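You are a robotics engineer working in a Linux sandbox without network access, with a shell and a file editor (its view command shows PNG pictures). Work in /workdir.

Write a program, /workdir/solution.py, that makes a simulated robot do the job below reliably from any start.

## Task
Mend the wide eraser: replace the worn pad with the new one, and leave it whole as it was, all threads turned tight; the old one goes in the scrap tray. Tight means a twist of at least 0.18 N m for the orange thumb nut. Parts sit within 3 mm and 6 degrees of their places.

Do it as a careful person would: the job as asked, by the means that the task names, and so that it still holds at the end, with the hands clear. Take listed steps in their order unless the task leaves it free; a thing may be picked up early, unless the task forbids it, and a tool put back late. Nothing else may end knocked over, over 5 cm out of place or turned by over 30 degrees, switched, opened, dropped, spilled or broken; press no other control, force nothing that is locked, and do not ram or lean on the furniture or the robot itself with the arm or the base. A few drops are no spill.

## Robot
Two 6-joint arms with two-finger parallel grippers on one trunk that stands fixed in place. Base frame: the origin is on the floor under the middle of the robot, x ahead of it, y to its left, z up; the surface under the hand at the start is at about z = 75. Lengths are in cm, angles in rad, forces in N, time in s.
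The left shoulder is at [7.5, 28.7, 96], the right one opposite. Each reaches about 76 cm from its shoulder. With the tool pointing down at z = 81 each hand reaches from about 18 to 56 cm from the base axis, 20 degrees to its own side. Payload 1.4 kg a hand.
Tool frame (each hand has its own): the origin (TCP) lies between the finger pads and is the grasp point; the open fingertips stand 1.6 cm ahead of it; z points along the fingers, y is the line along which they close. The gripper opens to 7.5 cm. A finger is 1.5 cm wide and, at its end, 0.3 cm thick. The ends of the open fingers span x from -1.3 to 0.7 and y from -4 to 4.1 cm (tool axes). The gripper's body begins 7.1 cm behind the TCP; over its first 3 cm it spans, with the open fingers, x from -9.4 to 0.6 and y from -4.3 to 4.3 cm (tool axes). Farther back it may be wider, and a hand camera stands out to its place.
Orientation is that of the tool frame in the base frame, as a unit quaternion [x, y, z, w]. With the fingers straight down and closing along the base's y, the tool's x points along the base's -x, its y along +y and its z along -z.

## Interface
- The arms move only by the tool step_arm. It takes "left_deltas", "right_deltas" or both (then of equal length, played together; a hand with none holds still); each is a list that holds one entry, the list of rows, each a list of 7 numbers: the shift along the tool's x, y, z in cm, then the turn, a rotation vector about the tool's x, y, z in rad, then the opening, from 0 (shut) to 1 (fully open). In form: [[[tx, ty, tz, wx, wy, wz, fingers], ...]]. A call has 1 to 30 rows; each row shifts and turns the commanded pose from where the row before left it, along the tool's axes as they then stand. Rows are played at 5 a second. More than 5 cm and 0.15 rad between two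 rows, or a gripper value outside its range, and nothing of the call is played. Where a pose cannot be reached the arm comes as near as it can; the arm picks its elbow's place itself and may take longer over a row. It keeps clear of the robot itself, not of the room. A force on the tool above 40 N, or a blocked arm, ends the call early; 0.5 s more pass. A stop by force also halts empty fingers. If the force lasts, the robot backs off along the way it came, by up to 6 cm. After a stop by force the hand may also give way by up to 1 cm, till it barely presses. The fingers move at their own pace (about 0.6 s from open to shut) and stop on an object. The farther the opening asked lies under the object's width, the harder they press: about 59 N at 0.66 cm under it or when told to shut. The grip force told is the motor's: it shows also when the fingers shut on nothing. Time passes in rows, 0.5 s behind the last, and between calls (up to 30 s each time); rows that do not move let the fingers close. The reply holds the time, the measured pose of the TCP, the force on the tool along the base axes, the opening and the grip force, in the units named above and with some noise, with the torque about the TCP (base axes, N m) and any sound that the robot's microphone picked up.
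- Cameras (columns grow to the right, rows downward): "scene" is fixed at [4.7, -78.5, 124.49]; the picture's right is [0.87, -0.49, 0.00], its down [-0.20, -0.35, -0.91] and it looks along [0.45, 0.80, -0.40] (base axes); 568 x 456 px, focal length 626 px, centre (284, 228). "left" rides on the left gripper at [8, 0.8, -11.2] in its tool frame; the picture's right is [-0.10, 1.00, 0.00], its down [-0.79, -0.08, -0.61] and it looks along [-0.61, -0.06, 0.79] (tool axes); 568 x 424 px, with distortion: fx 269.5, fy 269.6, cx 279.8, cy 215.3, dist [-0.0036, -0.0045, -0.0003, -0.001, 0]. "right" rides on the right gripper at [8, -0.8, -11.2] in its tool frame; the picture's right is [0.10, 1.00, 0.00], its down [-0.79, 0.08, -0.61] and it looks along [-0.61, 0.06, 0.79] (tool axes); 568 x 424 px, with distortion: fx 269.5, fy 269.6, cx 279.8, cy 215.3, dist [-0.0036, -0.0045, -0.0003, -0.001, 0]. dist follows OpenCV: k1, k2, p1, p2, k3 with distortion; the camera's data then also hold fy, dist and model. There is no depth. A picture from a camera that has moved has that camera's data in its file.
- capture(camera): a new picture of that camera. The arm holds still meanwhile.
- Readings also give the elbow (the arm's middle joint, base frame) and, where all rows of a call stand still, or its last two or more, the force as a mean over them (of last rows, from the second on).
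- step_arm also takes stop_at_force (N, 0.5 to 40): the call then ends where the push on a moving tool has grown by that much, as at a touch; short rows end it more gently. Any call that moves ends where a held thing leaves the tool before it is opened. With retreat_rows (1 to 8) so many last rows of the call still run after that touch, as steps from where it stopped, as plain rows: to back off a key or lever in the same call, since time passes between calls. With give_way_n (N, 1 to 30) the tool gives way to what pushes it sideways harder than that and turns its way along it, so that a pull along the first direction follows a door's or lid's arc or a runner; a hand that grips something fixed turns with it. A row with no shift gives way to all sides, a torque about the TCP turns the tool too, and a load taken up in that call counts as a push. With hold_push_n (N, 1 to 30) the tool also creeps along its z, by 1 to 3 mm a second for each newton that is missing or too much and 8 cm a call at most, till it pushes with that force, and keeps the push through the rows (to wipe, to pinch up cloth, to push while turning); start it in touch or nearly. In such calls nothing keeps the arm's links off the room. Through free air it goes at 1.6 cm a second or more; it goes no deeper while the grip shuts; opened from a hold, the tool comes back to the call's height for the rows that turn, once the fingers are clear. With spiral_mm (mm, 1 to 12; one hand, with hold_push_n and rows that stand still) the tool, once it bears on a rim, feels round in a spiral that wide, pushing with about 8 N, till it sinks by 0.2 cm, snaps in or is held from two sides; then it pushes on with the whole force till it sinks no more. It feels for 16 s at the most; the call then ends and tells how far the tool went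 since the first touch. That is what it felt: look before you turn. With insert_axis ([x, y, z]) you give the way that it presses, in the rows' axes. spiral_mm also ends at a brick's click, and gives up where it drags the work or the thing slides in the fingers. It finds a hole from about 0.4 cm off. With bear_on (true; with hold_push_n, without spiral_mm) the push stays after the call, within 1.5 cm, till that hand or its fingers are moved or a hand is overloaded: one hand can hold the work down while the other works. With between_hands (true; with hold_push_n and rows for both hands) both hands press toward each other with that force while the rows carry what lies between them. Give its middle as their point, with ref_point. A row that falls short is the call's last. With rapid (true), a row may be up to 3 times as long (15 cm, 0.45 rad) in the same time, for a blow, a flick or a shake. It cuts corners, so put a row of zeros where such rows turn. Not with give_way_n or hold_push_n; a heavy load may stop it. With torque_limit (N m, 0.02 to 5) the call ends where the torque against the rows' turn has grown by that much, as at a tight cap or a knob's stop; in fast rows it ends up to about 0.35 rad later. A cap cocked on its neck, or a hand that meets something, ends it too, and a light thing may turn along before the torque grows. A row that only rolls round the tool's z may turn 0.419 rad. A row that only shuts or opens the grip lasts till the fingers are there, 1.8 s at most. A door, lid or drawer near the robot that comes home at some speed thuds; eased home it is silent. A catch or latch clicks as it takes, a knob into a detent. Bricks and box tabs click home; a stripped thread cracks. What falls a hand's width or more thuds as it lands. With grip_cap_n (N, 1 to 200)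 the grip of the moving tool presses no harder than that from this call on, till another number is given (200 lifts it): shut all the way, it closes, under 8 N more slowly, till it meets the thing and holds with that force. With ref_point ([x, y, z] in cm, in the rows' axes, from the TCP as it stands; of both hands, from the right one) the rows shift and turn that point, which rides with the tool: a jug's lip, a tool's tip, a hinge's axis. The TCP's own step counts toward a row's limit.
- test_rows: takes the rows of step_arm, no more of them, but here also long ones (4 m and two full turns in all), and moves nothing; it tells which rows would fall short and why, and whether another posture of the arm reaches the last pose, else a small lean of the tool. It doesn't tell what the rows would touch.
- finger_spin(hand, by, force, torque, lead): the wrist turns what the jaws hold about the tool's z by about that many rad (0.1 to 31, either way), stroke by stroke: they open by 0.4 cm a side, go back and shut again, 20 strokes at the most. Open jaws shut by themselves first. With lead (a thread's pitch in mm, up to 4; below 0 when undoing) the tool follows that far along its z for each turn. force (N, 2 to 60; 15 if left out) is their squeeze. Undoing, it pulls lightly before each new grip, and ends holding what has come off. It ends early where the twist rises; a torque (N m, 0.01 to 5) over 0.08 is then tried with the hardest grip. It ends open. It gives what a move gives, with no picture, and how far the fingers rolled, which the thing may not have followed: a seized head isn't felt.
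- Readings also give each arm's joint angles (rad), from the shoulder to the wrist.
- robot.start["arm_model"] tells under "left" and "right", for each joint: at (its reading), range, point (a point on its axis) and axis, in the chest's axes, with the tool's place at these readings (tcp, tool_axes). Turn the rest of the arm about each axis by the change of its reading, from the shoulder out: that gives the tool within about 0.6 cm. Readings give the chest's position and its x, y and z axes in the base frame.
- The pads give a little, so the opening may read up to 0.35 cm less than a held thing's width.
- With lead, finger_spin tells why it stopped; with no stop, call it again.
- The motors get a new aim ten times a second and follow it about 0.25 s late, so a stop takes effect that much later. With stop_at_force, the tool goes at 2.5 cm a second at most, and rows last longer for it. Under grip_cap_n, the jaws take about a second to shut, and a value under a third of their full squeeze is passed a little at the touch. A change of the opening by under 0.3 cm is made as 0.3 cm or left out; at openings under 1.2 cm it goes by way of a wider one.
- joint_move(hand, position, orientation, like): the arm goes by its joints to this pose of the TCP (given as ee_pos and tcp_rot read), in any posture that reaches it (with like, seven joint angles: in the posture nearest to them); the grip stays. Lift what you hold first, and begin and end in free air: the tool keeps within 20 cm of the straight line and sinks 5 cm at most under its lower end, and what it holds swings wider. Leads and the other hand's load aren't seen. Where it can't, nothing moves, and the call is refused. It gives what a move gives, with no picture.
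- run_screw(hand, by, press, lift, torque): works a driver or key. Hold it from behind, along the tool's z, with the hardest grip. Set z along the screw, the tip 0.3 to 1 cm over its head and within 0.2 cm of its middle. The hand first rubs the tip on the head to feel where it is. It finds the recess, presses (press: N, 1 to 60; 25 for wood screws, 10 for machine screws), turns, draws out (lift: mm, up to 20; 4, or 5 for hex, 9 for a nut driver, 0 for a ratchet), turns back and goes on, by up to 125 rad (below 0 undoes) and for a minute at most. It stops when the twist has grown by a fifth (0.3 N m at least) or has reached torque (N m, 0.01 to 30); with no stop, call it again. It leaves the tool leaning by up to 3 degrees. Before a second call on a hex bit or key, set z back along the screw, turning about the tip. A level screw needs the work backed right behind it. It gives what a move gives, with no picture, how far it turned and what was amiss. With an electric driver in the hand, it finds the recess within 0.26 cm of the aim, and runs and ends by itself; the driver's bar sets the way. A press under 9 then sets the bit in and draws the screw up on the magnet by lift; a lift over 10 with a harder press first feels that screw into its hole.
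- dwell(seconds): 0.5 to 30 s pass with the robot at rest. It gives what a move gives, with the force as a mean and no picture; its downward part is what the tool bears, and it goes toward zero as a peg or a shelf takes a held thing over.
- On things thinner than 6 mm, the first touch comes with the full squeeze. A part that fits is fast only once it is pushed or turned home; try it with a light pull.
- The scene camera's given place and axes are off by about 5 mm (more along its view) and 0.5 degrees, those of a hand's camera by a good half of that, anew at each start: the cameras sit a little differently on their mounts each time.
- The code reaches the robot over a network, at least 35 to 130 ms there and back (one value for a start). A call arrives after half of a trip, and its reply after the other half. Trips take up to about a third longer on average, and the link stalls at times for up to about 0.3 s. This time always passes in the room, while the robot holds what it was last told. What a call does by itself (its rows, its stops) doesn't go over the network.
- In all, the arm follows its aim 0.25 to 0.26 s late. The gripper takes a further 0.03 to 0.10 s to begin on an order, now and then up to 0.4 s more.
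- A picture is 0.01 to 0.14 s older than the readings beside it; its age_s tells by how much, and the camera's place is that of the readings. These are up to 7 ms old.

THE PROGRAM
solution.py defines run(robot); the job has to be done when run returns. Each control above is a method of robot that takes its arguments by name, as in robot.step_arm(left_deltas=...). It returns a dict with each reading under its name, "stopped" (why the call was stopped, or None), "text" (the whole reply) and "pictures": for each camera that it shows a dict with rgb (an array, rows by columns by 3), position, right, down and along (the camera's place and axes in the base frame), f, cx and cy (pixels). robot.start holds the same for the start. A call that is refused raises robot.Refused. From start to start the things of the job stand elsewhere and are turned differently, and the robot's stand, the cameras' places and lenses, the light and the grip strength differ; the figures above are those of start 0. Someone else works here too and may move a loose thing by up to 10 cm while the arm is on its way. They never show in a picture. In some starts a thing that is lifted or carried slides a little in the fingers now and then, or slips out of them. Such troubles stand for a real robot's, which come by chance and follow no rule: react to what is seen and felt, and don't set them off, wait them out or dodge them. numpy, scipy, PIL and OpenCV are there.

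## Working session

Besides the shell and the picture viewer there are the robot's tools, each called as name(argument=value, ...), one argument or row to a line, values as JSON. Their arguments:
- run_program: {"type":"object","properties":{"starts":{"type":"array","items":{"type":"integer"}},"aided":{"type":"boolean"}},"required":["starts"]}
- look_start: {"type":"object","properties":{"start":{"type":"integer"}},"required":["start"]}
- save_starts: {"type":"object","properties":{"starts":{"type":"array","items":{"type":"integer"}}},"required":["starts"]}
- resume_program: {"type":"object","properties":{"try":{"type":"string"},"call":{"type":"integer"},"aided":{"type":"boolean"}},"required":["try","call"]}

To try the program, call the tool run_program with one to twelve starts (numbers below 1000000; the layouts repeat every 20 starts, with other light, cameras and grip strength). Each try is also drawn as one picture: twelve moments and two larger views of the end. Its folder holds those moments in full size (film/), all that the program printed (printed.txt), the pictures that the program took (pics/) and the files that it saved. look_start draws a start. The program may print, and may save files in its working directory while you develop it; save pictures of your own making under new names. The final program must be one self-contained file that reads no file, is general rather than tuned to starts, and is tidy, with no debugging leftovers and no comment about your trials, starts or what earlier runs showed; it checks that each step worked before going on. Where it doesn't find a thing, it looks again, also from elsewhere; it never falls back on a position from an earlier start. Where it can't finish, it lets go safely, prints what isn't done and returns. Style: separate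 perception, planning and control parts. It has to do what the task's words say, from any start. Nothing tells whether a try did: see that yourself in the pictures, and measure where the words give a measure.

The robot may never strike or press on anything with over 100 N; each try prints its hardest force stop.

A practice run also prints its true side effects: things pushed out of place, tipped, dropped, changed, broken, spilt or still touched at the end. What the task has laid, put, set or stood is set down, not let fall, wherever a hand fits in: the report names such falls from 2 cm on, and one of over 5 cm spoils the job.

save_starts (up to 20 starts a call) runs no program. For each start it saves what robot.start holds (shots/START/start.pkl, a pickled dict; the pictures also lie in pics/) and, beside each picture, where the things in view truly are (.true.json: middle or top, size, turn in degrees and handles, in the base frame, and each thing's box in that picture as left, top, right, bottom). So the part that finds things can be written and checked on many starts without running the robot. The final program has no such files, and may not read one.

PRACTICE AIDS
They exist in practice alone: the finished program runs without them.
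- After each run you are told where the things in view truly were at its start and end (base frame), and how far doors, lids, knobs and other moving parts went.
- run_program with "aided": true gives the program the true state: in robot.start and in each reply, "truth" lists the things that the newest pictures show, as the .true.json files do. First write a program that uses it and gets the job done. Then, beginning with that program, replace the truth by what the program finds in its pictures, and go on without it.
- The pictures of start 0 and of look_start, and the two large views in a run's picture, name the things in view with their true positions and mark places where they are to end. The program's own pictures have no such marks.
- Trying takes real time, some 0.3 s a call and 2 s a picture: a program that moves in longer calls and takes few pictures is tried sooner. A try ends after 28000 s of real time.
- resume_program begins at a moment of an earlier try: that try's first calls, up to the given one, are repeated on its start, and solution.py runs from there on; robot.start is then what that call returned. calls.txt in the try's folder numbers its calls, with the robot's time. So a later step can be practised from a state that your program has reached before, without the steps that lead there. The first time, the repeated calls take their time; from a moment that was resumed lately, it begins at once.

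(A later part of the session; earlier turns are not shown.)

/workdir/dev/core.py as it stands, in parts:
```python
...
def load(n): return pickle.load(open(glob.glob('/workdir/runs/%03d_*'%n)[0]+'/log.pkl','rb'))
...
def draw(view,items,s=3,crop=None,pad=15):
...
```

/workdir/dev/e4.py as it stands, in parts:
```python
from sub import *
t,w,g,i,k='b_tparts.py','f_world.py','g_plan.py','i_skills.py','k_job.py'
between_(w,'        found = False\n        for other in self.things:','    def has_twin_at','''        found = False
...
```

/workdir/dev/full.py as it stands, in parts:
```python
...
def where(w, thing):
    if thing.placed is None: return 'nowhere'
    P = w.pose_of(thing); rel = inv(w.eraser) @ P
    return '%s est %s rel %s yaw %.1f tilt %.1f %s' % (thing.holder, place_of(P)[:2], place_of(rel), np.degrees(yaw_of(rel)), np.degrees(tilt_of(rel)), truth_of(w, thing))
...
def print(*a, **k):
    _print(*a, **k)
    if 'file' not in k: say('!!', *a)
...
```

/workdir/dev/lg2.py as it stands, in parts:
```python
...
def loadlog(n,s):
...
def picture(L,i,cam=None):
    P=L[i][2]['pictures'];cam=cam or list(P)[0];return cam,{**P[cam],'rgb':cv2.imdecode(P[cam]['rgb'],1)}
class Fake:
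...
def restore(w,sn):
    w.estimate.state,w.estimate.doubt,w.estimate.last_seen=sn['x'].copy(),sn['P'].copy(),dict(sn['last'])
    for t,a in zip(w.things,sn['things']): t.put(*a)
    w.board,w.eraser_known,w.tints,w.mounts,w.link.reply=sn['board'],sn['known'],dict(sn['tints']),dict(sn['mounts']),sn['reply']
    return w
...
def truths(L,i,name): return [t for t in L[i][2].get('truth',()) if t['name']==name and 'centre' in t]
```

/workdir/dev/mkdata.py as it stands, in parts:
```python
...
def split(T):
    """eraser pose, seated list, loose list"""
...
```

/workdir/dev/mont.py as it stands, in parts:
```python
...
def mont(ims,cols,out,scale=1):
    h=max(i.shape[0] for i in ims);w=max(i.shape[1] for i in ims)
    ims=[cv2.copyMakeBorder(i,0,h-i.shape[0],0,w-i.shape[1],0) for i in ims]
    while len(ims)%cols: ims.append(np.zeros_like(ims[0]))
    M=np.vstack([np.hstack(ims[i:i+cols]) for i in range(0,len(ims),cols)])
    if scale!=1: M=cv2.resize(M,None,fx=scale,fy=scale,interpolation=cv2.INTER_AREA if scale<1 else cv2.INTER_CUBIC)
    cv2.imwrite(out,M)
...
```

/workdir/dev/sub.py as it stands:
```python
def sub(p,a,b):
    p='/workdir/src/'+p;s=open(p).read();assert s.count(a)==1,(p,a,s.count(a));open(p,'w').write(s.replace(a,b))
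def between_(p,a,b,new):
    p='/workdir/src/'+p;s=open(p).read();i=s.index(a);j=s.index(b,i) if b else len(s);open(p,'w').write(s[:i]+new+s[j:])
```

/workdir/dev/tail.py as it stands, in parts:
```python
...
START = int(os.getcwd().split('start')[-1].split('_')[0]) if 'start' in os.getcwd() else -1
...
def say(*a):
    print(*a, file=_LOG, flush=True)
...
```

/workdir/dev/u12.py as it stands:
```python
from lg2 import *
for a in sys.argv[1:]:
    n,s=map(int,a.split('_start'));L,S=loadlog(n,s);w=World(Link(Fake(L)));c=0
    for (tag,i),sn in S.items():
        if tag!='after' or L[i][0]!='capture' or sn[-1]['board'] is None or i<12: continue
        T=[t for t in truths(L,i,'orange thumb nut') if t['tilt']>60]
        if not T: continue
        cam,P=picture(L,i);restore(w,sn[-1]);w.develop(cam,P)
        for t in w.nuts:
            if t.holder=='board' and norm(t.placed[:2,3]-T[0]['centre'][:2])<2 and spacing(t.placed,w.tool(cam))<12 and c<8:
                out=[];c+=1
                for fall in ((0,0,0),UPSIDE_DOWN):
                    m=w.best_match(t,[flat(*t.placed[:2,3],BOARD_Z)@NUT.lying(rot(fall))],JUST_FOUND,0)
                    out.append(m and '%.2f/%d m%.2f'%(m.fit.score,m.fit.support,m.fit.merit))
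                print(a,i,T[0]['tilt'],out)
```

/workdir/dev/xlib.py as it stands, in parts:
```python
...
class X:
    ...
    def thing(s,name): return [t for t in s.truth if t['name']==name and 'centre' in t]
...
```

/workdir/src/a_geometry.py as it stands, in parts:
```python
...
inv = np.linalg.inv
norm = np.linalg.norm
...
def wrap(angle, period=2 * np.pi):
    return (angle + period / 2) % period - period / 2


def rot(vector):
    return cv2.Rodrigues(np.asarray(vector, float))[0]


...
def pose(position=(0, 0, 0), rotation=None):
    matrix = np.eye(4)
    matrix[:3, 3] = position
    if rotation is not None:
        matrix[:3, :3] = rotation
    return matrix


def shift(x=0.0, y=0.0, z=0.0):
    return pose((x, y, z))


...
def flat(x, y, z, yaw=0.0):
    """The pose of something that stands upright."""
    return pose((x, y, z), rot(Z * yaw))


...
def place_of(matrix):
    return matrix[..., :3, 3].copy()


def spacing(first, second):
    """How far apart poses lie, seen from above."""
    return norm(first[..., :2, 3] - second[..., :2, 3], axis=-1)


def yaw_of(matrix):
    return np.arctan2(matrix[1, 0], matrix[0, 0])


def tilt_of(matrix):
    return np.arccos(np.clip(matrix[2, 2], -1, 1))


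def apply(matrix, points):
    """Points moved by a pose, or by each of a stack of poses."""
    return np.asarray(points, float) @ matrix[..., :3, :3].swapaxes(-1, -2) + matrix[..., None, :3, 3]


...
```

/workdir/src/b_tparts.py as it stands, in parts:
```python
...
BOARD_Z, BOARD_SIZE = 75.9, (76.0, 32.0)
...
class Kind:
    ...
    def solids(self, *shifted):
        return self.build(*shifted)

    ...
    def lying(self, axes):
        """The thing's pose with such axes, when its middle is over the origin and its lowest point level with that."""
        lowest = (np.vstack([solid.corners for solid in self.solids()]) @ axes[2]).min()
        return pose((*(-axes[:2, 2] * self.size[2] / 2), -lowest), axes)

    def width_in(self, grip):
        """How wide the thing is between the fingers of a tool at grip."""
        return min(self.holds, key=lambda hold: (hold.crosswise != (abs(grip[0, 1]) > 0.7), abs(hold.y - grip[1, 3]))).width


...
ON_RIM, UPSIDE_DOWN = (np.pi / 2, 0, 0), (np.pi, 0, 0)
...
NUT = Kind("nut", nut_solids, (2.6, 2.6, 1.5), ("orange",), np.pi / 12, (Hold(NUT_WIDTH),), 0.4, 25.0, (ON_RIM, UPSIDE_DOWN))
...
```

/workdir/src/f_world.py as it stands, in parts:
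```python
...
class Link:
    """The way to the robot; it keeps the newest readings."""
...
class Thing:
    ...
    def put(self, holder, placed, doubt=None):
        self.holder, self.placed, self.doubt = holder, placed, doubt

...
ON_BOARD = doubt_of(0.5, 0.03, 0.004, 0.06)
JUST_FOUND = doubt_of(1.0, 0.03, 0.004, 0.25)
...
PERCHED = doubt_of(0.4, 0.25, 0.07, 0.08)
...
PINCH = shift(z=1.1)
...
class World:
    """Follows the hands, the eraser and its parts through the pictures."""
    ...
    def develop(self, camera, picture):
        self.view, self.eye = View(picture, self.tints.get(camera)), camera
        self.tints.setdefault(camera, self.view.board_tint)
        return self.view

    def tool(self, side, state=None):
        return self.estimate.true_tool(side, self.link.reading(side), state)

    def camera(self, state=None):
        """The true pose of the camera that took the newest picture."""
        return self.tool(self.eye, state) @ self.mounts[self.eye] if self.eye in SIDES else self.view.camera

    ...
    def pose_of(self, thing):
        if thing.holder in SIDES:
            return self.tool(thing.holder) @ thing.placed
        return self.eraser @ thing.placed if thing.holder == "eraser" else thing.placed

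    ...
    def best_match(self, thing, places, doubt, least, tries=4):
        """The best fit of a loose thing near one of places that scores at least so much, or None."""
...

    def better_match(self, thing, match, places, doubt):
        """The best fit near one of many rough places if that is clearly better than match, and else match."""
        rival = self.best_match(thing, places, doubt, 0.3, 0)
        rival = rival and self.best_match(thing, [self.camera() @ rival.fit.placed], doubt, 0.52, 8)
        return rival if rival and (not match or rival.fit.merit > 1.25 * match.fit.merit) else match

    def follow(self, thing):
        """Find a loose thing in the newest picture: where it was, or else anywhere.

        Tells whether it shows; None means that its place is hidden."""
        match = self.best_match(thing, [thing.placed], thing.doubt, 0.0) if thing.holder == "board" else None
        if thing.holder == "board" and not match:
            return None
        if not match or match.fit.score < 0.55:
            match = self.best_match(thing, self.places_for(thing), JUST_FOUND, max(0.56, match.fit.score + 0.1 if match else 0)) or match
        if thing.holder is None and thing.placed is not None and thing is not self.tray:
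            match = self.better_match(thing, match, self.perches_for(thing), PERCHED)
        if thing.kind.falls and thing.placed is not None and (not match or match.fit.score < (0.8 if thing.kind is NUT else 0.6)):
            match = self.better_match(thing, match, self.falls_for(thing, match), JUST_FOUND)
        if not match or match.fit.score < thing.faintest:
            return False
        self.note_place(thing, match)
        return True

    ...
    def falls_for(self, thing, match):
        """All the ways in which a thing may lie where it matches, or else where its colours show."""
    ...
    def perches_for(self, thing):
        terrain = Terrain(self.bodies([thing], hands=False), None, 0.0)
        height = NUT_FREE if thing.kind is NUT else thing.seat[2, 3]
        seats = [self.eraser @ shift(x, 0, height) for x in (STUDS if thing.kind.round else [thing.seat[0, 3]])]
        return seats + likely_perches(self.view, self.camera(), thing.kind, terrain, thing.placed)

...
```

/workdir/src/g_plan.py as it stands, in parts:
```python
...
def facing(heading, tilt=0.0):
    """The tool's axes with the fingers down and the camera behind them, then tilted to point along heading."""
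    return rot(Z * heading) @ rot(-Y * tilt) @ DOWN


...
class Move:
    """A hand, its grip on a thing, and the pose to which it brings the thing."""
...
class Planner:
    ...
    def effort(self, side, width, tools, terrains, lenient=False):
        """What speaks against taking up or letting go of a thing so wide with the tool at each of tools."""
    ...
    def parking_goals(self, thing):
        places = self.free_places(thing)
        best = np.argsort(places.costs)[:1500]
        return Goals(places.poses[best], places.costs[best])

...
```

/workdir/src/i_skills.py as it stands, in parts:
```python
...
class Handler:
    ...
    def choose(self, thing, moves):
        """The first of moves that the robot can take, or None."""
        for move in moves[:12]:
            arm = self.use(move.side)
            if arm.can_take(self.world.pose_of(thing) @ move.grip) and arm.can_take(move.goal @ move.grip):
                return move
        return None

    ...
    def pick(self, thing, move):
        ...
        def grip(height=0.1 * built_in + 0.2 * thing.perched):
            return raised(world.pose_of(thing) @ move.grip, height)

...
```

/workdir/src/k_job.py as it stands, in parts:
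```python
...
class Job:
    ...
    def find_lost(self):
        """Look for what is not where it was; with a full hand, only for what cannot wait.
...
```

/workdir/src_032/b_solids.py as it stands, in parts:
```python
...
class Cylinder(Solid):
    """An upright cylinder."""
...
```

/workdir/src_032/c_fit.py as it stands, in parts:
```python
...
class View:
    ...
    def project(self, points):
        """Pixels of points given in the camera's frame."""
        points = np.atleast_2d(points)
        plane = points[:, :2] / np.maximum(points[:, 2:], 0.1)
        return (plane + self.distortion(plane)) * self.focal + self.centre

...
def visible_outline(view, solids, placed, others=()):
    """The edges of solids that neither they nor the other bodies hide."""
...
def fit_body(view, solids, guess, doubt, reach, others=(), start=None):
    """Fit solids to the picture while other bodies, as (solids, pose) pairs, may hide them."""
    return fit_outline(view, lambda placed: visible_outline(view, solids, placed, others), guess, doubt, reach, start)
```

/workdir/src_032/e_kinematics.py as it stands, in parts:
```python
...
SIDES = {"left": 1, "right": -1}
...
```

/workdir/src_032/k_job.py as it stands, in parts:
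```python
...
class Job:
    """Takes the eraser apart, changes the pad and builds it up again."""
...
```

```bash
cd /workdir/dev; cat > u13.py <<'E'
from lg2 import *
ims=[[],[],[]]
for n,s,I in ((22,4,(480,482)),(22,7,(418,421))):
    L,S=loadlog(n,s);w=World(Link(Fake(L)))
    for i in I:
        T=[t for t in truths(L,i,'orange thumb nut') if t['tilt']>60]
        cam,P=picture(L,i);restore(w,S['after',i][-1]);w.develop(cam,P)
        t=min(w.nuts,key=lambda t:norm(w.pose_of(t)[:2,3]-T[0]['centre'][:2]))
        for k,fall in enumerate(((0,0,0),UPSIDE_DOWN)):
            m=w.best_match(t,[flat(*t.placed[:2,3],BOARD_Z)@NUT.lying(rot(fall))],JUST_FOUND,0)
            if not k: c=w.view.project(apply(m.fit.placed,Z*.8))[0].astype(int);crop=(c[0]-38,c[1]-35,c[0]+38,c[1]+35);ims[2].append(draw(w.view,[],4,crop))
            ims[k].append(draw(w.view,[(visible_outline(w.view,NUT.solids(),m.fit.placed),m.fit.placed)],4,crop));print(i,k,(w.camera()@m.fit.placed)[2,3]-BOARD_Z,m.surprise)
mont(sum(ims,[]),4,'/workdir/v/a.png')
E
./py u13.py
```

```text
480 0 -0.026050778575807954 0.5696899447874685
480 1 1.5142399058125449 0.3749243996227664
482 0 -0.014578086381732192 0.5461984579138006
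482 1 1.4918064379696574 0.34760060722176517
418 0 -0.03604608752441152 0.7175913723735475
418 1 1.5062872225086892 0.24539997142701236
421 0 -0.04002997788461471 0.9560027469073009
421 1 1.5010432947091914 0.25649176905285015
```

View /workdir/v/a.png

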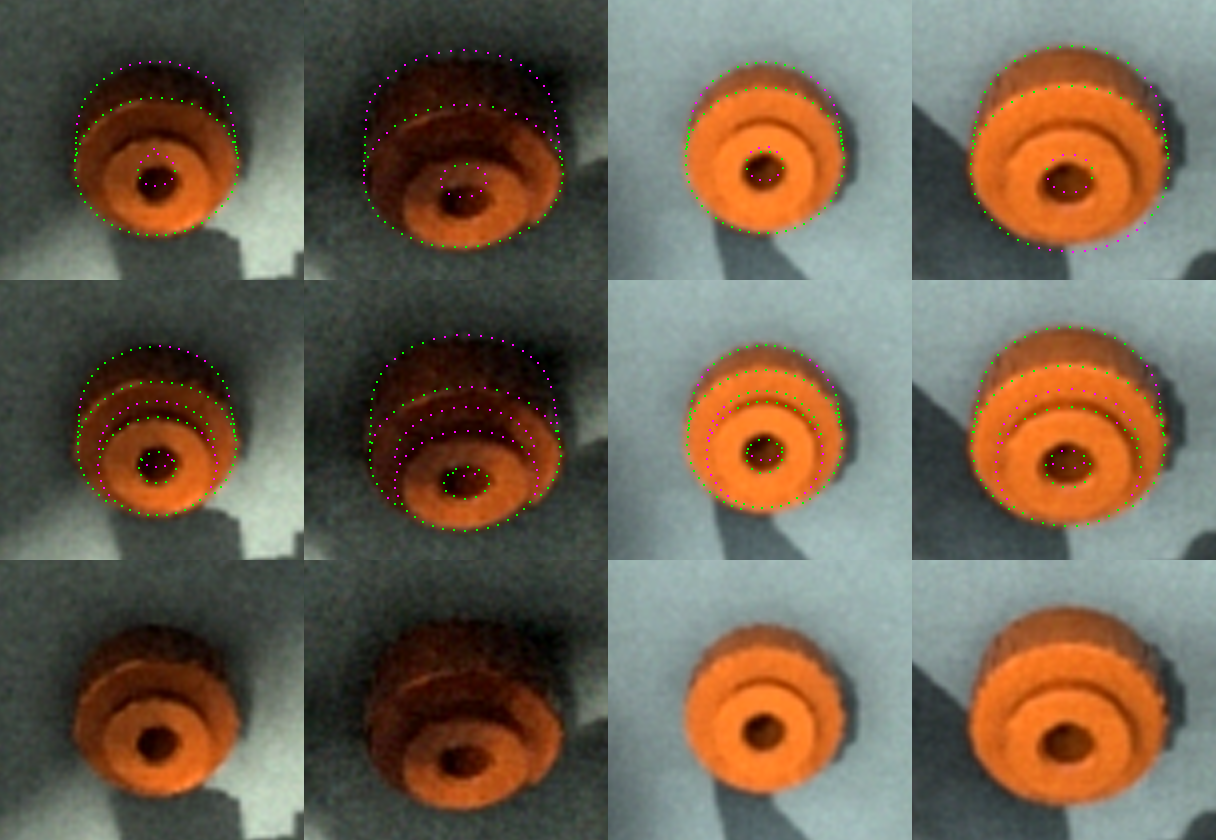

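```bash
cd /workdir/dev; cat > u14.py <<'E'
from lg2 import *
V=[]
for n,s,I in ((22,4,(480,482)),(22,7,(418,421))):
    L,S=loadlog(n,s);w=World(Link(Fake(L)))
    for i in I:
        T=[t for t in truths(L,i,'orange thumb nut') if t['tilt']>60]
        cam,P=picture(L,i);restore(w,S['after',i][-1]);w.develop(cam,P)
        t=min(w.nuts,key=lambda t:norm(w.pose_of(t)[:2,3]-T[0]['centre'][:2]))
        m=w.best_match(t,[flat(*t.placed[:2,3],BOARD_Z)@NUT.lying(rot(UPSIDE_DOWN))],JUST_FOUND,0);V.append((w.view,m.fit.placed,m.doubt))
for h in (.35,.4,.45,.5,.55,.6):
    print(h,[ '%.3f'%np.mean([fit_body(v,[Cylinder("orange",R,a,b,0,[Cylinder("orange",.3,a,b,0)]) for R,a,b in((1.293,h,1.5),(r,0,h))],P,D,4).score for v,P,D in V]) for r in (.72,.76,.8,.84,.88,.95)])
E
./py u14.py
```

```text
0.35 ['0.673', '0.688', '0.706', '0.714', '0.703', '0.661']
0.4 ['0.691', '0.702', '0.726', '0.738', '0.723', '0.669']
0.45 ['0.691', '0.708', '0.735', '0.740', '0.729', '0.667']
0.5 ['0.688', '0.707', '0.726', '0.738', '0.727', '0.665']
0.55 ['0.674', '0.691', '0.712', '0.721', '0.708', '0.652']
0.6 ['0.653', '0.668', '0.689', '0.699', '0.685', '0.635']
```

```bash
cd /workdir/dev; ./py -c "
from sub import *
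sub('b_tparts.py','((1.293, 0.44, 1.5), (0.95, 0.0, 0.44))','((1.293, 0.45, 1.5), (0.83, 0.0, 0.45))')"; ./py u12.py 022_start{4,7}; cat > u15.py <<'E'
from lg2 import *
R=[]
for a in sys.argv[2:]:
    n,s=map(int,a.split('_start'));L,S=loadlog(n,s);w=World(Link(Fake(L)))
    for (tag,i),sn in S.items():
        if tag!='after' or L[i][0]!='capture' or sn[-1]['board'] is None or i<12: continue
        cam,P=picture(L,i);restore(w,sn[-1]);dev=False
        for t in w.things:
            if t.holder=='board' and t.placed[2,3]<76.4 and t.kind.falls and spacing(t.placed,w.tool(cam))<9:
                if not dev: w.develop(cam,P);dev=True
                m=w.best_match(t,[t.placed],ON_BOARD,0)
                if not m or m.fit.score<.35 or m.fit.score>(.9 if t.kind is NUT else .7): continue
                F=w.falls_for(t,m)
                for lo,hi in ((1,2),(3,4)):
                    r=w.better_match(t,None,[f for f in F if lo<tilt_of(f)<hi],JUST_FOUND)
                    R.append((t.kind.name,lo,r.fit.merit/m.fit.merit if r else 0,m.fit.score,m.fit.support,r.fit.score if r else 0,r.fit.support if r else 0,norm(place_of(m.fit.placed)),a,i))
pickle.dump(R,open(sys.argv[1],'wb'))
E
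(./py u15.py /tmp/r1 028_start11{0,1,2,3,4,5} 024_start4{2,3,4,5,6,7} & ./py u15.py /tmp/r2 028_start11{6,7,8,9} 028_start12{0,1} 033_start147 024_start{48,49,50,52,54}; wait); cat > u16.py <<'E'
import pickle,numpy as np
R=pickle.load(open('/tmp/r1','rb'))+pickle.load(open('/tmp/r2','rb'))
for key in sorted({r[:2] for r in R}):
    Q=sorted([r for r in R if r[:2]==key],key=lambda r:-r[2])
    if Q[0][2]: print(key,len(Q),' | '.join('%.2f %.2f/%d %.2f/%d d%d'%q[2:8] for q in Q[:6]))
E
./py u16.py
```

```text
022_start4 480 180 ['0.72/78 m1.74', '0.73/101 m1.92']
022_start4 482 180 ['0.52/79 m1.02', '0.66/95 m1.59']
022_start4 485 180 ['0.53/78 m1.04', '0.62/95 m1.45']
022_start7 418 180 ['0.77/79 m1.93', '0.78/101 m2.13']
022_start7 421 180 ['0.66/78 m1.53', '0.79/101 m2.18']
('new pad', 1) 61 0.66 0.65/48 0.53/38 d22 | 0.65 0.70/103 0.55/89 d20 | 0.62 0.60/70 0.53/32 d22 | 0.00 0.52/109 0.00/0 d18 | 0.00 0.60/119 0.00/0 d19 | 0.00 0.42/59 0.00/0 d22
('nut', 1) 363 1.46 0.66/32 0.85/32 d24 | 1.01 0.83/34 0.86/30 d24 | 0.95 0.83/49 0.82/44 d24 | 0.91 0.81/79 0.76/79 d23 | 0.88 0.88/45 0.83/37 d24 | 0.86 0.89/30 0.80/30 d18
('nut', 3) 363 1.02 0.90/25 0.90/26 d20 | 1.00 0.88/45 0.88/44 d24 | 0.97 0.66/32 0.66/30 d24 | 0.97 0.88/53 0.86/51 d24 | 0.94 0.89/41 0.84/43 d24 | 0.93 0.88/51 0.83/53 d24
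('washer', 1) 12 0.81 0.68/73 0.61/66 d20 | 0.75 0.69/73 0.59/66 d21 | 0.73 0.69/73 0.59/66 d22 | 0.72 0.69/73 0.58/66 d21 | 0.58 0.70/75 0.52/66 d18 | 0.00 0.67/75 0.00/0 d19
('worn pad', 1) 2 0.62 0.69/122 0.53/108 d19 | 0.00 0.67/120 0.00/0 d17
```

```bash
cd /workdir/dev; cat > e5.py <<'E'
from sub import *
w='f_world.py'
sub(w,'''    def better_match(self, thing, match, places, doubt):
        """The best fit near one of many rough places if that is clearly better than match, and else match."""''','''    def better_match(self, thing, match, places, doubt, lead):
        """The best fit near one of many rough places if it is lead times as good as match, and else match."""''')
sub(w,'rival.fit.merit > 1.25 * match.fit.merit','rival.fit.merit > lead * match.fit.merit')
sub(w,'self.perches_for(thing), PERCHED)','self.perches_for(thing), PERCHED, 1.25)')
between_(w,'        if thing.kind.falls and thing.placed is not None and','        if not match or match.fit.score < thing.faintest','''        doubtful = not match or match.fit.support > 50 and match.fit.score < (0.85 if thing.kind is NUT else 0.65)
        if doubtful and thing.kind.falls and thing.placed is not None:
            match = self.better_match(thing, match, self.falls_for(thing, match), JUST_FOUND, 1.07)
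''')
E
./py e5.py; cat > tip.py <<'E'


def topple(job, thing, times, way):
    """Test only: tip an upright part over."""
    w, pl, h = job.world, job.planner, job.handler; kind = thing.kind
    for n in range(times):
        start, places, terrains, options = thing.placed, pl.parking_goals(thing), pl.terrains(thing), []
        pinch = place_of(start @ shift(z=0.68 * kind.size[2])); pinch[2] = max(pinch[2], BOARD_Z + 0.8)
        base = np.arctan2(start[1, 2], start[0, 2]) if n else yaw_of(start)
        for side, swing, lean in itertools.product(SIDES, np.arange(4) * np.pi / 2, (0.72, -0.66)):
            tool = pose(pinch, facing(base + swing, lean)) @ inv(PINCH); grip = inv(start) @ tool
            lie = kind.lying(facing(0, 0.06 - lean) @ grip[:3, :3].T)
            if tilt_of(lie) > tilt_of(start) + 1.2:
                G = places.poses @ lie
                costs = pl.effort(side, kind.width_in(grip), tool[None], terrains, True) + pl.effort(side, kind.width_in(grip), G @ grip, terrains) + places.costs
                costs += (n == 0) * 3 * np.abs(wrap(np.arctan2(G[:, 1, 2], G[:, 0, 2]) - way))
                options += [(costs[k], Move(side, grip, G[k])) for k in np.argsort(costs)[:3] if np.isfinite(costs[k])]
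        move = h.choose(thing, [m for _, m in sorted(options, key=lambda o: o[0])])
        h.pick(thing, move); h.put(thing, move); say('TOPPLED', thing.fallen_over, where(w, thing))
_steps = Job.steps
def steps(job):
    out = []; rng = np.random.default_rng(START); w = job.world
    for s in _steps(job):
        if s[1] == job.seat and s[2].kind.falls and s[2] is not w.washers[1]:
            def hurt(t=s[2], way=rng.uniform(-np.pi, np.pi)):
                try: job.find_lost(); topple(job, t, 2 if t is w.nuts[0] else 1, way)
                except Exception: say(traceback.format_exc()[-300:])
            out.append(('topple ' + s[2].kind.name, hurt))
        out.append(s)
    return out
Job.steps = steps
E
./py build.py tail.py full.py tip.py
```

```text
2519 lines
```

run_program(
  starts=[143,150,136],
  aided=true,
)

```text
start 143: the program ran to its end; ended at 1238 s after 696 calls; force stops 0; side effects: none; picture: runs/034_start143/film.png
truly, at the start (base frame, cm): wide eraser body middle [40.1, 4.0, 78.8], turned -111.0 degrees; outer felt pad middle [41.7, 8.4, 79.6], turned -111.0 degrees; new pad middle [44.2, 28.7, 77.4], turned 165.0 degrees; outer felt pad middle [38.4, -0.4, 79.6], turned -111.0 degrees; pad frame middle [40.1, 4.0, 78.9], turned -111.0 degrees; thick brass washer middle [43.6, 13.3, 79.7], turned -111.0 degrees; thick brass washer middle [36.5, -5.3, 79.7], turned -111.0 degrees; orange thumb nut middle [43.6, 13.3, 80.8], turned -111.0 degrees; orange thumb nut middle [36.5, -5.3, 80.8], turned -111.0 degrees; worn pad middle [40.1, 4.0, 79.6], turned -111.0 degrees; scrap tray top [35.9, -17.6, 76.3], turned 160.0 degrees; scrap tray middle [35.9, -17.6, 77.4], turned 160.0 degrees; mending board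 middle [39.6, 1.1, 75.4], turned -103.0 degrees
truly, at the end (base frame, cm): wide eraser body middle [40.1, 3.9, 78.8], turned -110.0 degrees; outer felt pad middle [41.8, 8.4, 79.6], turned -110.0 degrees; new pad middle [40.2, 4.0, 79.6], turned 70.0 degrees; outer felt pad middle [38.5, -0.4, 79.6], turned -110.0 degrees; pad frame middle [40.1, 4.0, 78.9], turned -110.0 degrees; thick brass washer middle [43.5, 13.3, 79.7], turned -95.0 degrees; thick brass washer middle [36.7, -5.4, 79.7], turned -153.0 degrees; orange thumb nut middle [43.6, 13.3, 80.8], turned 45.0 degrees; orange thumb nut middle [36.7, -5.5, 80.8], turned 126.0 degrees; worn pad middle [36.3, -17.3, 77.8], turned -140.0 degrees; scrap tray top [35.9, -17.6, 76.3], turned 160.0 degrees; scrap tray middle [35.9, -17.6, 77.4], turned 160.0 degrees
While trying to put on the second nut: a thing lies elsewhere than was planned for.
While trying to put on the first nut: a thing lies elsewhere than was planned for.
The eraser is mended.

start 150: the program ran to its end; ended at 1379 s after 878 calls; force stops 0; side effects: none; picture: runs/034_start150/film.png
truly, at the start (base frame, cm): wide eraser body middle [44.7, 8.5, 78.8], turned -54.0 degrees; outer felt pad middle [41.9, 12.3, 79.6], turned -54.0 degrees; new pad middle [35.7, 39.3, 77.4], turned -103.0 degrees; outer felt pad middle [47.5, 4.7, 79.6], turned -54.0 degrees; pad frame middle [44.7, 8.5, 78.9], turned -54.0 degrees; thick brass washer middle [38.7, 16.6, 79.7], turned -54.0 degrees; thick brass washer middle [50.6, 0.5, 79.7], turned -54.0 degrees; orange thumb nut middle [38.7, 16.6, 80.8], turned -54.0 degrees; orange thumb nut middle [50.6, 0.5, 80.8], turned -54.0 degrees; worn pad middle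 [44.7, 8.5, 79.6], turned -54.0 degrees; scrap tray top [46.1, -15.1, 76.3], turned -85.0 degrees; mending board middle [40.7, 11.6, 75.4], turned -85.0 degrees; scrap tray middle [46.1, -15.1, 77.4], turned -85.0 degrees; eraser leaflet middle [68.0, 23.3, 88.3], turned -85.0 degrees
truly, at the end (base frame, cm): wide eraser body middle [44.2, 8.9, 78.8], turned -52.0 degrees; outer felt pad middle [41.3, 12.6, 79.6], turned -52.0 degrees; new pad middle [44.2, 8.9, 79.6], turned 128.0 degrees; outer felt pad middle [47.1, 5.2, 79.6], turned -52.0 degrees; pad frame middle [44.2, 9.0, 78.9], turned -52.0 degrees; thick brass washer middle [38.0, 16.8, 79.7], turned -111.0 degrees; thick brass washer middle [50.3, 1.1, 79.7], turned -6.0 degrees; orange thumb nut middle [38.0, 16.8, 80.8], turned -106.0 degrees; orange thumb nut middle [50.4, 1.0, 80.8], turned -66.0 degrees; worn pad middle [46.5, -15.4, 77.8], turned -55.0 degrees; scrap tray top [46.1, -15.1, 76.3], turned -85.0 degrees; mending board middle [40.7, 11.6, 75.4], turned -85.0 degrees; scrap tray middle [46.1, -15.1, 77.4], turned -85.0 degrees
truly, parts that move: top desk drawer slides from 0 (shut) to 340 (open) mm: 0 at the start, 0 to 0 on the way, 0 at the end
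While trying to put on the first washer: the washer slipped out of the fingers.
While trying to put on the first washer: no hand can bring the washer to its place.
The eraser is mended.

start 136: the program ran to its end; ended at 1420 s after 842 calls; force stops 0; side effects: none; picture: runs/034_start136/film.png
truly, at the start (base frame, cm): wide eraser body middle [27.9, 20.2, 78.8], turned -39.0 degrees; outer felt pad middle [24.3, 23.1, 79.6], turned -39.0 degrees; new pad middle [32.5, 41.1, 77.4], turned 69.0 degrees; outer felt pad middle [31.6, 17.2, 79.6], turned -39.0 degrees; pad frame middle [27.9, 20.2, 78.9], turned -39.0 degrees; thick brass washer middle [20.1, 26.5, 79.7], turned -39.0 degrees; thick brass washer middle [35.7, 13.9, 79.7], turned -39.0 degrees; orange thumb nut middle [20.1, 26.5, 80.8], turned -39.0 degrees; orange thumb nut middle [35.7, 13.9, 80.8], turned -39.0 degrees; worn pad middle [27.9, 20.2, 79.6], turned -39.0 degrees; scrap tray top [38.8, 1.0, 76.3], turned 13.0 degrees; mending board middle [31.2, 10.8, 75.4], turned -78.0 degrees; scrap tray middle [38.8, 1.0, 77.4], turned 13.0 degrees; eraser leaflet middle [57.9, 23.9, 88.3], turned -76.0 degrees; small whiteboard middle [38.6, 67.8, 75.4], turned -75.0 degrees
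truly, at the end (base frame, cm): wide eraser body middle [27.3, 19.4, 78.8], turned -38.0 degrees; outer felt pad middle [23.6, 22.3, 79.6], turned -38.0 degrees; new pad middle [27.3, 19.4, 79.6], turned -38.0 degrees; outer felt pad middle [31.0, 16.5, 79.6], turned -38.0 degrees; pad frame middle [27.3, 19.4, 78.9], turned -38.0 degrees; thick brass washer middle [19.4, 25.5, 79.7], turned -65.0 degrees; thick brass washer middle [35.2, 13.3, 79.7], turned -38.0 degrees; orange thumb nut middle [19.4, 25.6, 80.8], turned 129.0 degrees; orange thumb nut middle [35.1, 13.2, 80.8], turned 95.0 degrees; worn pad middle [38.5, 0.6, 77.8], turned -46.0 degrees; scrap tray top [38.5, 0.4, 76.3], turned 14.0 degrees; mending board middle [31.2, 10.8, 75.4], turned -78.0 degrees; small whiteboard middle [38.6, 67.8, 75.4], turned -75.0 degrees; eraser leaflet middle [57.9, 23.9, 88.3], turned -76.0 degrees
While trying to put on the first nut: the right hand has met something.
While trying to put on the first nut: the left hand has met something.
While trying to put on the first nut: the right hand has met something.
The eraser is mended.
```

```bash
cd /workdir; cat > dev/tl.sh <<'E'
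awk '/== .*topple new pad/{p=1} p' runs/$1/log.txt | grep "^==.*topple\|TOPPLED\|^ pick \|^ put \|!!\|Error" | grep -v frame | sed -E 's/est \[[^]]*\] rel \[[^]]*\] yaw [-0-9.]+//; s/ rel \[.*//; s/ goal .*//; s/ board//; s/ yaw [-0-9.]+//; s/While trying to//' | tr '\n' ';' | sed 's/==/\n==/g; s/  */ /g'
echo
E
for s in 143 150 136; do bash dev/tl.sh 034_start$s; done
```

```text
== #238 t464 topple new pad; pick new pad left tilt 0.72 hd -1.32; pick new pad left tilt 0.00 hd -1.90;
== #294 t553 topple washer; pick washer right tilt 0.66 hd -0.33; pick washer right tilt 0.00 hd 1.24; pick washer left tilt 0.00 hd 0.45;
== #359 t671 topple nut; pick nut left tilt 0.72 hd 0.72; pick nut left tilt 2.54 hd 1.57;!! put on the second nut: a thing lies elsewhere than was planned for.; pick nut left tilt 0.00 hd 0.45;
== #496 t883 topple nut; pick nut left tilt 0.72 hd 1.23; put tilt 90.2 true [48.1, -7.4] tilt 90 z -0.6;TOPPLED True tilt 90.2 true [48.1, -7.4] tilt 90 z -0.6; pick nut right tilt 2.29 hd -1.39; put tilt 0.0 true [47.9, 1.8] tilt 180 z 0.0;TOPPLED False tilt 0.0 true [47.9, 1.8] tilt 180 z 0.0; pick nut left tilt 0.17 hd -0.87;!! put on the first nut: a thing lies elsewhere than was planned for.; pick nut right tilt 2.54 hd -1.04; put tilt 0.0 true [47.6, -4.2] tilt 0 z 0.0; pick nut right tilt 0.17 hd 0.70;!! The eraser is mended.;

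== #276 t464 topple new pad; pick new pad left tilt 0.66 hd -0.21; put tilt 99.1 true [41.1, 43.3] tilt 99 z -0.4;TOPPLED True tilt 99.1 true [41.1, 43.3] tilt 99 z -0.4; pick new pad left tilt 1.13 hd -1.23; put tilt 0.0 true [43.4, 42.2] tilt 0 z 0.0; pick new pad left tilt 0.00 hd -0.88;
== #384 t629 topple washer; pick washer left tilt 0.66 hd -0.35; put tilt 89.9 true [46.2, 24.4] tilt 90 z -0.1;TOPPLED True tilt 89.9 true [46.2, 24.4] tilt 90 z -0.1; pick washer left tilt 0.97 hd 1.24;!! put on the first washer: the washer slipped out of the fingers.;!! put on the first washer: no hand can bring the washer to its place.; pick washer left tilt 0.97 hd 1.36; put tilt 0.0 true [46.6, 24.6] tilt 0 z 0.0; pick washer left tilt 0.00 hd -0.88; pick washer left tilt 0.33 hd -0.62;
== #494 t809 topple nut; pick nut left tilt 0.72 hd 1.74; put tilt 90.3 true [50.3, 13.3] tilt 90 z -0.2;TOPPLED True tilt 90.3 true [50.3, 13.3] tilt 90 z -0.2; pick nut left tilt 0.98 hd 1.20; put tilt 0.0 true [48.9, 17.4] tilt 0 z 0.0; pick nut left tilt 0.33 hd -0.62;
== #709 t1122 topple nut; pick nut left tilt 0.72 hd -0.90; put tilt 90.2 true [29.1, 30.2] tilt 90 z -0.3;TOPPLED True tilt 90.2 true [29.1, 30.2] tilt 90 z -0.3;AttributeError: 'NoneType' object has no attribute 'side'; pick nut left tilt 0.97 hd -1.24; put tilt 0.0 true [32.4, 33.0] tilt 0 z 0.0; pick nut left tilt 0.00 hd -0.36;!! The eraser is mended.;

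== #238 t428 topple new pad; pick new pad left tilt 0.66 hd 0.67; put None tilt 0.0 true [33.9, 42.8] tilt 99 z -0.4;TOPPLED False None tilt 0.0 true [33.9, 42.8] tilt 99 z -0.4; pick new pad left tilt 1.13 hd 1.72; put tilt 0.0 true [35.0, 44.9] tilt 0 z 0.0; pick new pad left tilt 0.00 hd -0.68;
== #335 t587 topple washer; pick washer right tilt 0.72 hd -1.73; put tilt 89.6 true [37.7, -14.2] tilt 90 z -0.4;TOPPLED True tilt 89.6 true [37.7, -14.2] tilt 90 z -0.4; pick washer left tilt 0.96 hd -2.77; put tilt 0.0 true [37.5, -12.1] tilt 180 z 0.0; pick washer left tilt 0.17 hd -0.67; pick washer left tilt 0.00 hd -0.39;
== #455 t800 topple nut; pick nut left tilt 0.66 hd 0.89; put tilt 90.0 true [36.8, 39.8] tilt 90 z -0.5;TOPPLED True tilt 90.0 true [36.8, 39.8] tilt 90 z -0.5; pick nut left tilt 0.97 hd 1.94; put tilt 0.0 true [35.5, 41.0] tilt 0 z 0.0; pick nut left tilt 0.00 hd -0.37;
== #606 t1039 topple nut; pick nut left tilt 0.72 hd -0.68; put tilt 90.1 true [22.1, 11.7] tilt 90 z -0.4;TOPPLED True tilt 90.1 true [22.1, 11.7] tilt 90 z -0.4;AttributeError: 'NoneType' object has no attribute 'side'; pick nut right tilt 0.97 hd 1.34;!! put on the first nut: the right hand has met something.; pick nut left tilt 0.97 hd -1.81;!! put on the first nut: the left hand has met something.; pick nut right tilt 0.97 hd 1.36;!! put on the first nut: the right hand has met something.; pick nut right tilt 0.97 hd 1.88; put tilt 0.0 true [25.3, -0.9] tilt 0 z 0.0; pick nut left tilt 0.17 hd -0.67;!! The eraser is mended.;
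```

```bash
cd /workdir; grep -n "Setback" runs/034_start143/log.txt | cut -c1-150; awk '/== #606/{p=1} p' runs/034_start136/log.txt | sed -n '14,62p' | grep -v "look " | sed -E 's/ rel \[[^]]*\]//g' | cut -c1-170; echo; awk '/== #384/{p=1} p' runs/034_start150/log.txt | sed -n '18,60p' | grep -v "look " | sed -E 's/ rel \[[^]]*\]//g' | cut -c1-150 | head -24
```

```text
170:    raise Setback(f"the {thing.kind.name} is not where it was")
171:<run_path>.Setback: the new pad is not where it was
238:    raise Setback(f"the {thing.kind.name} is not where it was")
239:<run_path>.Setback: the washer is not where it was
311:    raise Setback("a thing lies elsewhere than was planned for")
312:<run_path>.Setback: a thing lies elsewhere than was planned for
     held left est [21.83 12.74] yaw 89.4 tilt 78.3 true [22.3, 12.2] yaw 131.0 tilt 78 z 3.1
   #621 crept miss [-0.13 -0.18  2.11] F [-1.5, 1.1, 8.4]
   follow nut True 0.50/90 0.32/100 0.94/93 | board est [21.66 12.28] yaw 84.8 tilt 90.1 true [22.1, 11.7] yaw -133.0 tilt 90 z -0.4
 put board est [21.66 12.28] yaw 84.8 tilt 90.1 true [22.1, 11.7] yaw -133.0 tilt 90 z -0.4
TOPPLED True board est [21.66 12.28] yaw 84.8 tilt 90.1 true [22.1, 11.7] yaw -133.0 tilt 90 z -0.4
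^^
  File "solution.py", line 2459, in mv
    def mv(m): return '%s tilt %.2f hd %.2f goal %s' % (m.side, np.arccos(-m.grip[2, 2]), heading_of(m.goal @ m.grip), place_of(m.goal))
                                                        ^^^^^^
AttributeError: 'NoneType' object has no attribute 'side'

== #624 t1073 put on the first nut
 pick nut right tilt 0.97 hd 1.34 goal [25.59 12.01 76.2 ]
   follow nut True 0.65/494 0.93/93 | board est [21.69 12.31] yaw 84.5 tilt 90.1 true [22.1, 11.7] yaw -133.0 tilt 90 z -0.4
!! While trying to put on the first nut: the right hand has met something.
 pick nut left tilt 0.97 hd -1.81 goal [27.75 10.58 76.2 ]
   follow nut True 0.65/464 0.93/73 | board est [21.63 12.3 ] yaw 86.0 tilt 90.1 true [22.1, 11.7] yaw -133.0 tilt 90 z -0.4
!! While trying to put on the first nut: the left hand has met something.
  #640 test_rows: right hand would fall short: row 5 (row 5: the arm would meet the robot's body; short by 1.4 cm and 0.0 rad; no clear posture reaches the last pose from
  #641 test_rows: right hand would fall short: row 5 (row 5: the arm would meet the robot's body; short by 1.4 cm and 0.0 rad; no clear posture reaches the last pose from
  #642 test_rows: right hand would fall short: row 5 (row 5: the arm would meet the robot's body; short by 1.4 cm and 0.0 rad; no clear posture reaches the last pose from
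 pick nut right tilt 0.97 hd 1.36 goal [25.57 12.03 76.2 ]
   follow nut True 0.66/501 0.92/73 | board est [21.74 12.26] yaw 85.9 tilt 90.1 true [22.1, 11.7] yaw -133.0 tilt 90 z -0.4
!! While trying to put on the first nut: the right hand has met something.
 pick nut right tilt 0.97 hd 1.88 goal [25.66 -1.48 76.2 ]
   follow nut True 0.64/306 0.90/79 | board est [21.65 12.37] yaw 85.5 tilt 90.2 true [22.1, 11.7] yaw -133.0 tilt 90 z -0.4
   follow nut True 0.07/148 0.10/57 0.85/65 | board est [21.67 12.45] yaw 83.6 tilt 90.0 true [22.1, 11.7] yaw -133.0 tilt 90 z -0.4
   follow nut True 0.04/154 0.09/69 0.87/70 | board est [21.68 12.45] yaw 82.9 tilt 89.9 true [22.1, 11.7] yaw -133.0 tilt 90 z -0.4
     held right est [21.64 12.39] yaw 83.7 tilt 90.0 true [22.0, 11.7] yaw -134.0 tilt 90 z -0.4
   #664 crept miss [ 0.02 -0.12  0.09] F [-0.5, 0.1, -1.1]
     held right est [21.64 12.28] yaw 83.7 tilt 90.1 true [22.0, 11.6] yaw -134.0 tilt 90 z 1.5
 picked o 2.48 right est [21.64 12.28] yaw 83.7 tilt 90.1 true [22.0, 11.6] yaw -134.0 tilt 90 z 1.5
     held right est [25.66 -1.45] yaw 55.5 tilt 21.8 true [25.4, -1.6] yaw 131.0 tilt 22 z 2.8
   #668 crept miss [0.09 0.17 0.48] F [0.5, 0.7, 1.5]
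   follow nut True 0.70/180 0.94/75 | board est [25.63 -1.13] yaw 55.6 tilt 0.0 true [25.3, -0.9] yaw 131.0 tilt 0 z 0.0
 put board est [25.63 -1.13] yaw 55.6 tilt 0.0 true [25.3, -0.9] yaw 131.0 tilt 0 z 0.0
 pick nut left tilt 0.17 hd -0.67 goal [19.68 25.97 80.1 ]

     held left est [45.83 24.54] yaw -59.8 tilt 78.3 true [46.1, 24.5] yaw -110.0 tilt 78 z 3.2
   #404 crept miss [ 0.06 -0.07  0.35] F [-1.0, -0.3, 0.9]
   follow washer True 0.90/73 0.58/66 0.91/72 | board est [45.92 24.49] yaw -58.9 tilt 89.9 true [46.2, 24.4] yaw -110.0 tilt 90 z -0.1
 put board est [45.92 24.49] yaw -58.9 tilt 89.9 true [46.2, 24.4] yaw -110.0 tilt 90 z -0.1
TOPPLED True board est [45.92 24.49] yaw -58.9 tilt 89.9 true [46.2, 24.4] yaw -110.0 tilt 90 z -0.1
== #407 t668 put on the first washer
 pick washer left tilt 0.97 hd 1.24 goal [45.97 24.63 76.29]
   follow washer True 0.57/266 0.87/68 | board est [45.86 24.46] yaw -58.7 tilt 90.0 true [46.2, 24.4] yaw -110.0 tilt 90 z -0.1
   follow washer True 0.28/134 0.48/118 0.93/74 | board est [45.9  24.45] yaw -58.7 tilt 89.8 true [46.2, 24.4] yaw -110.0 tilt 90 z -0.1
     held left est [45.87 24.49] yaw -58.8 tilt 89.4 true [46.2, 24.4] yaw -109.0 tilt 90 z -0.2
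   #418 crept miss [-0.27 -0.   -0.35] F [-1.4, -0.6, -0.4]
     held left est [45.58 24.5 ] yaw -58.8 tilt 88.4 true [45.9, 24.4] yaw -110.0 tilt 89 z 1.3
 picked o 2.09 left est [45.58 24.5 ] yaw -58.8 tilt 88.4 true [45.9, 24.4] yaw -110.0 tilt 89 z 1.3
  #420 step_arm: stopped in row 5 (left hand): the held thing left the tool; the commanded pose is now the measured one
   LOSE washer left est [46.1  24.86] yaw -45.7 tilt 79.4 true [45.9, 24.7] yaw -102.0 tilt 90 z -0.3
!! While trying to put on the first washer: the washer slipped out of the fingers.
 find washer
   follow washer True 0.24/49 0.33/42 0.84/52 | board est [44.85 25.06] yaw 129.6 tilt 89.9 true [45.9, 24.7] yaw -102.0 tilt 90 z -0.3
   LOSE washer board est [44.85 25.06] yaw 129.6 tilt 89.9 true [45.9, 24.7] yaw -102.0 tilt 90 z -0.3
!! While trying to put on the first washer: no hand can bring the washer to its place.
 find washer
   follow washer True 0.18/46 0.17/40 0.82/56 | board est [45.59 24.93] yaw -51.6 tilt 90.1 true [45.9, 24.7] yaw -102.0 tilt 90 z -0.3
 pick washer left tilt 0.97 hd 1.36 goal [45.62 25.07 76.29]
   follow washer True 0.24/160 0.21/169 0.90/69 | board est [45.59 24.87] yaw -50.3 tilt 90.1 true [45.9, 24.7] yaw -102.0 tilt 90 z -0.3
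```

```bash
cd /workdir; ls; wc -l src/*.py; md5sum solution.py; ls runs | tail -20
```

```text
dev
old
pics
runs
shots
solution.py
solution_025.py
src
src_019
src_024
src_025
src_029
src_032
start0
v
   118 src/a_geometry.py
   158 src/b_solids.py
   132 src/b_tparts.py
   243 src/c_fit.py
   162 src/d_search.py
   137 src/e_kinematics.py
   402 src/f_world.py
   329 src/g_plan.py
   139 src/h_control.py
   233 src/i_skills.py
   162 src/j_nuts.py
   163 src/k_job.py
  2378 total
872e7dbc8de500d09b797c4383714aef  solution.py
030_start137
030_start138
030_start139
030_start140
030_start141
031_start136
032_start142
032_start143
032_start144
032_start145
032_start146
032_start147
032_start148
032_start149
032_start150
032_start151
033_start147
034_start136
034_start143
034_start150
```

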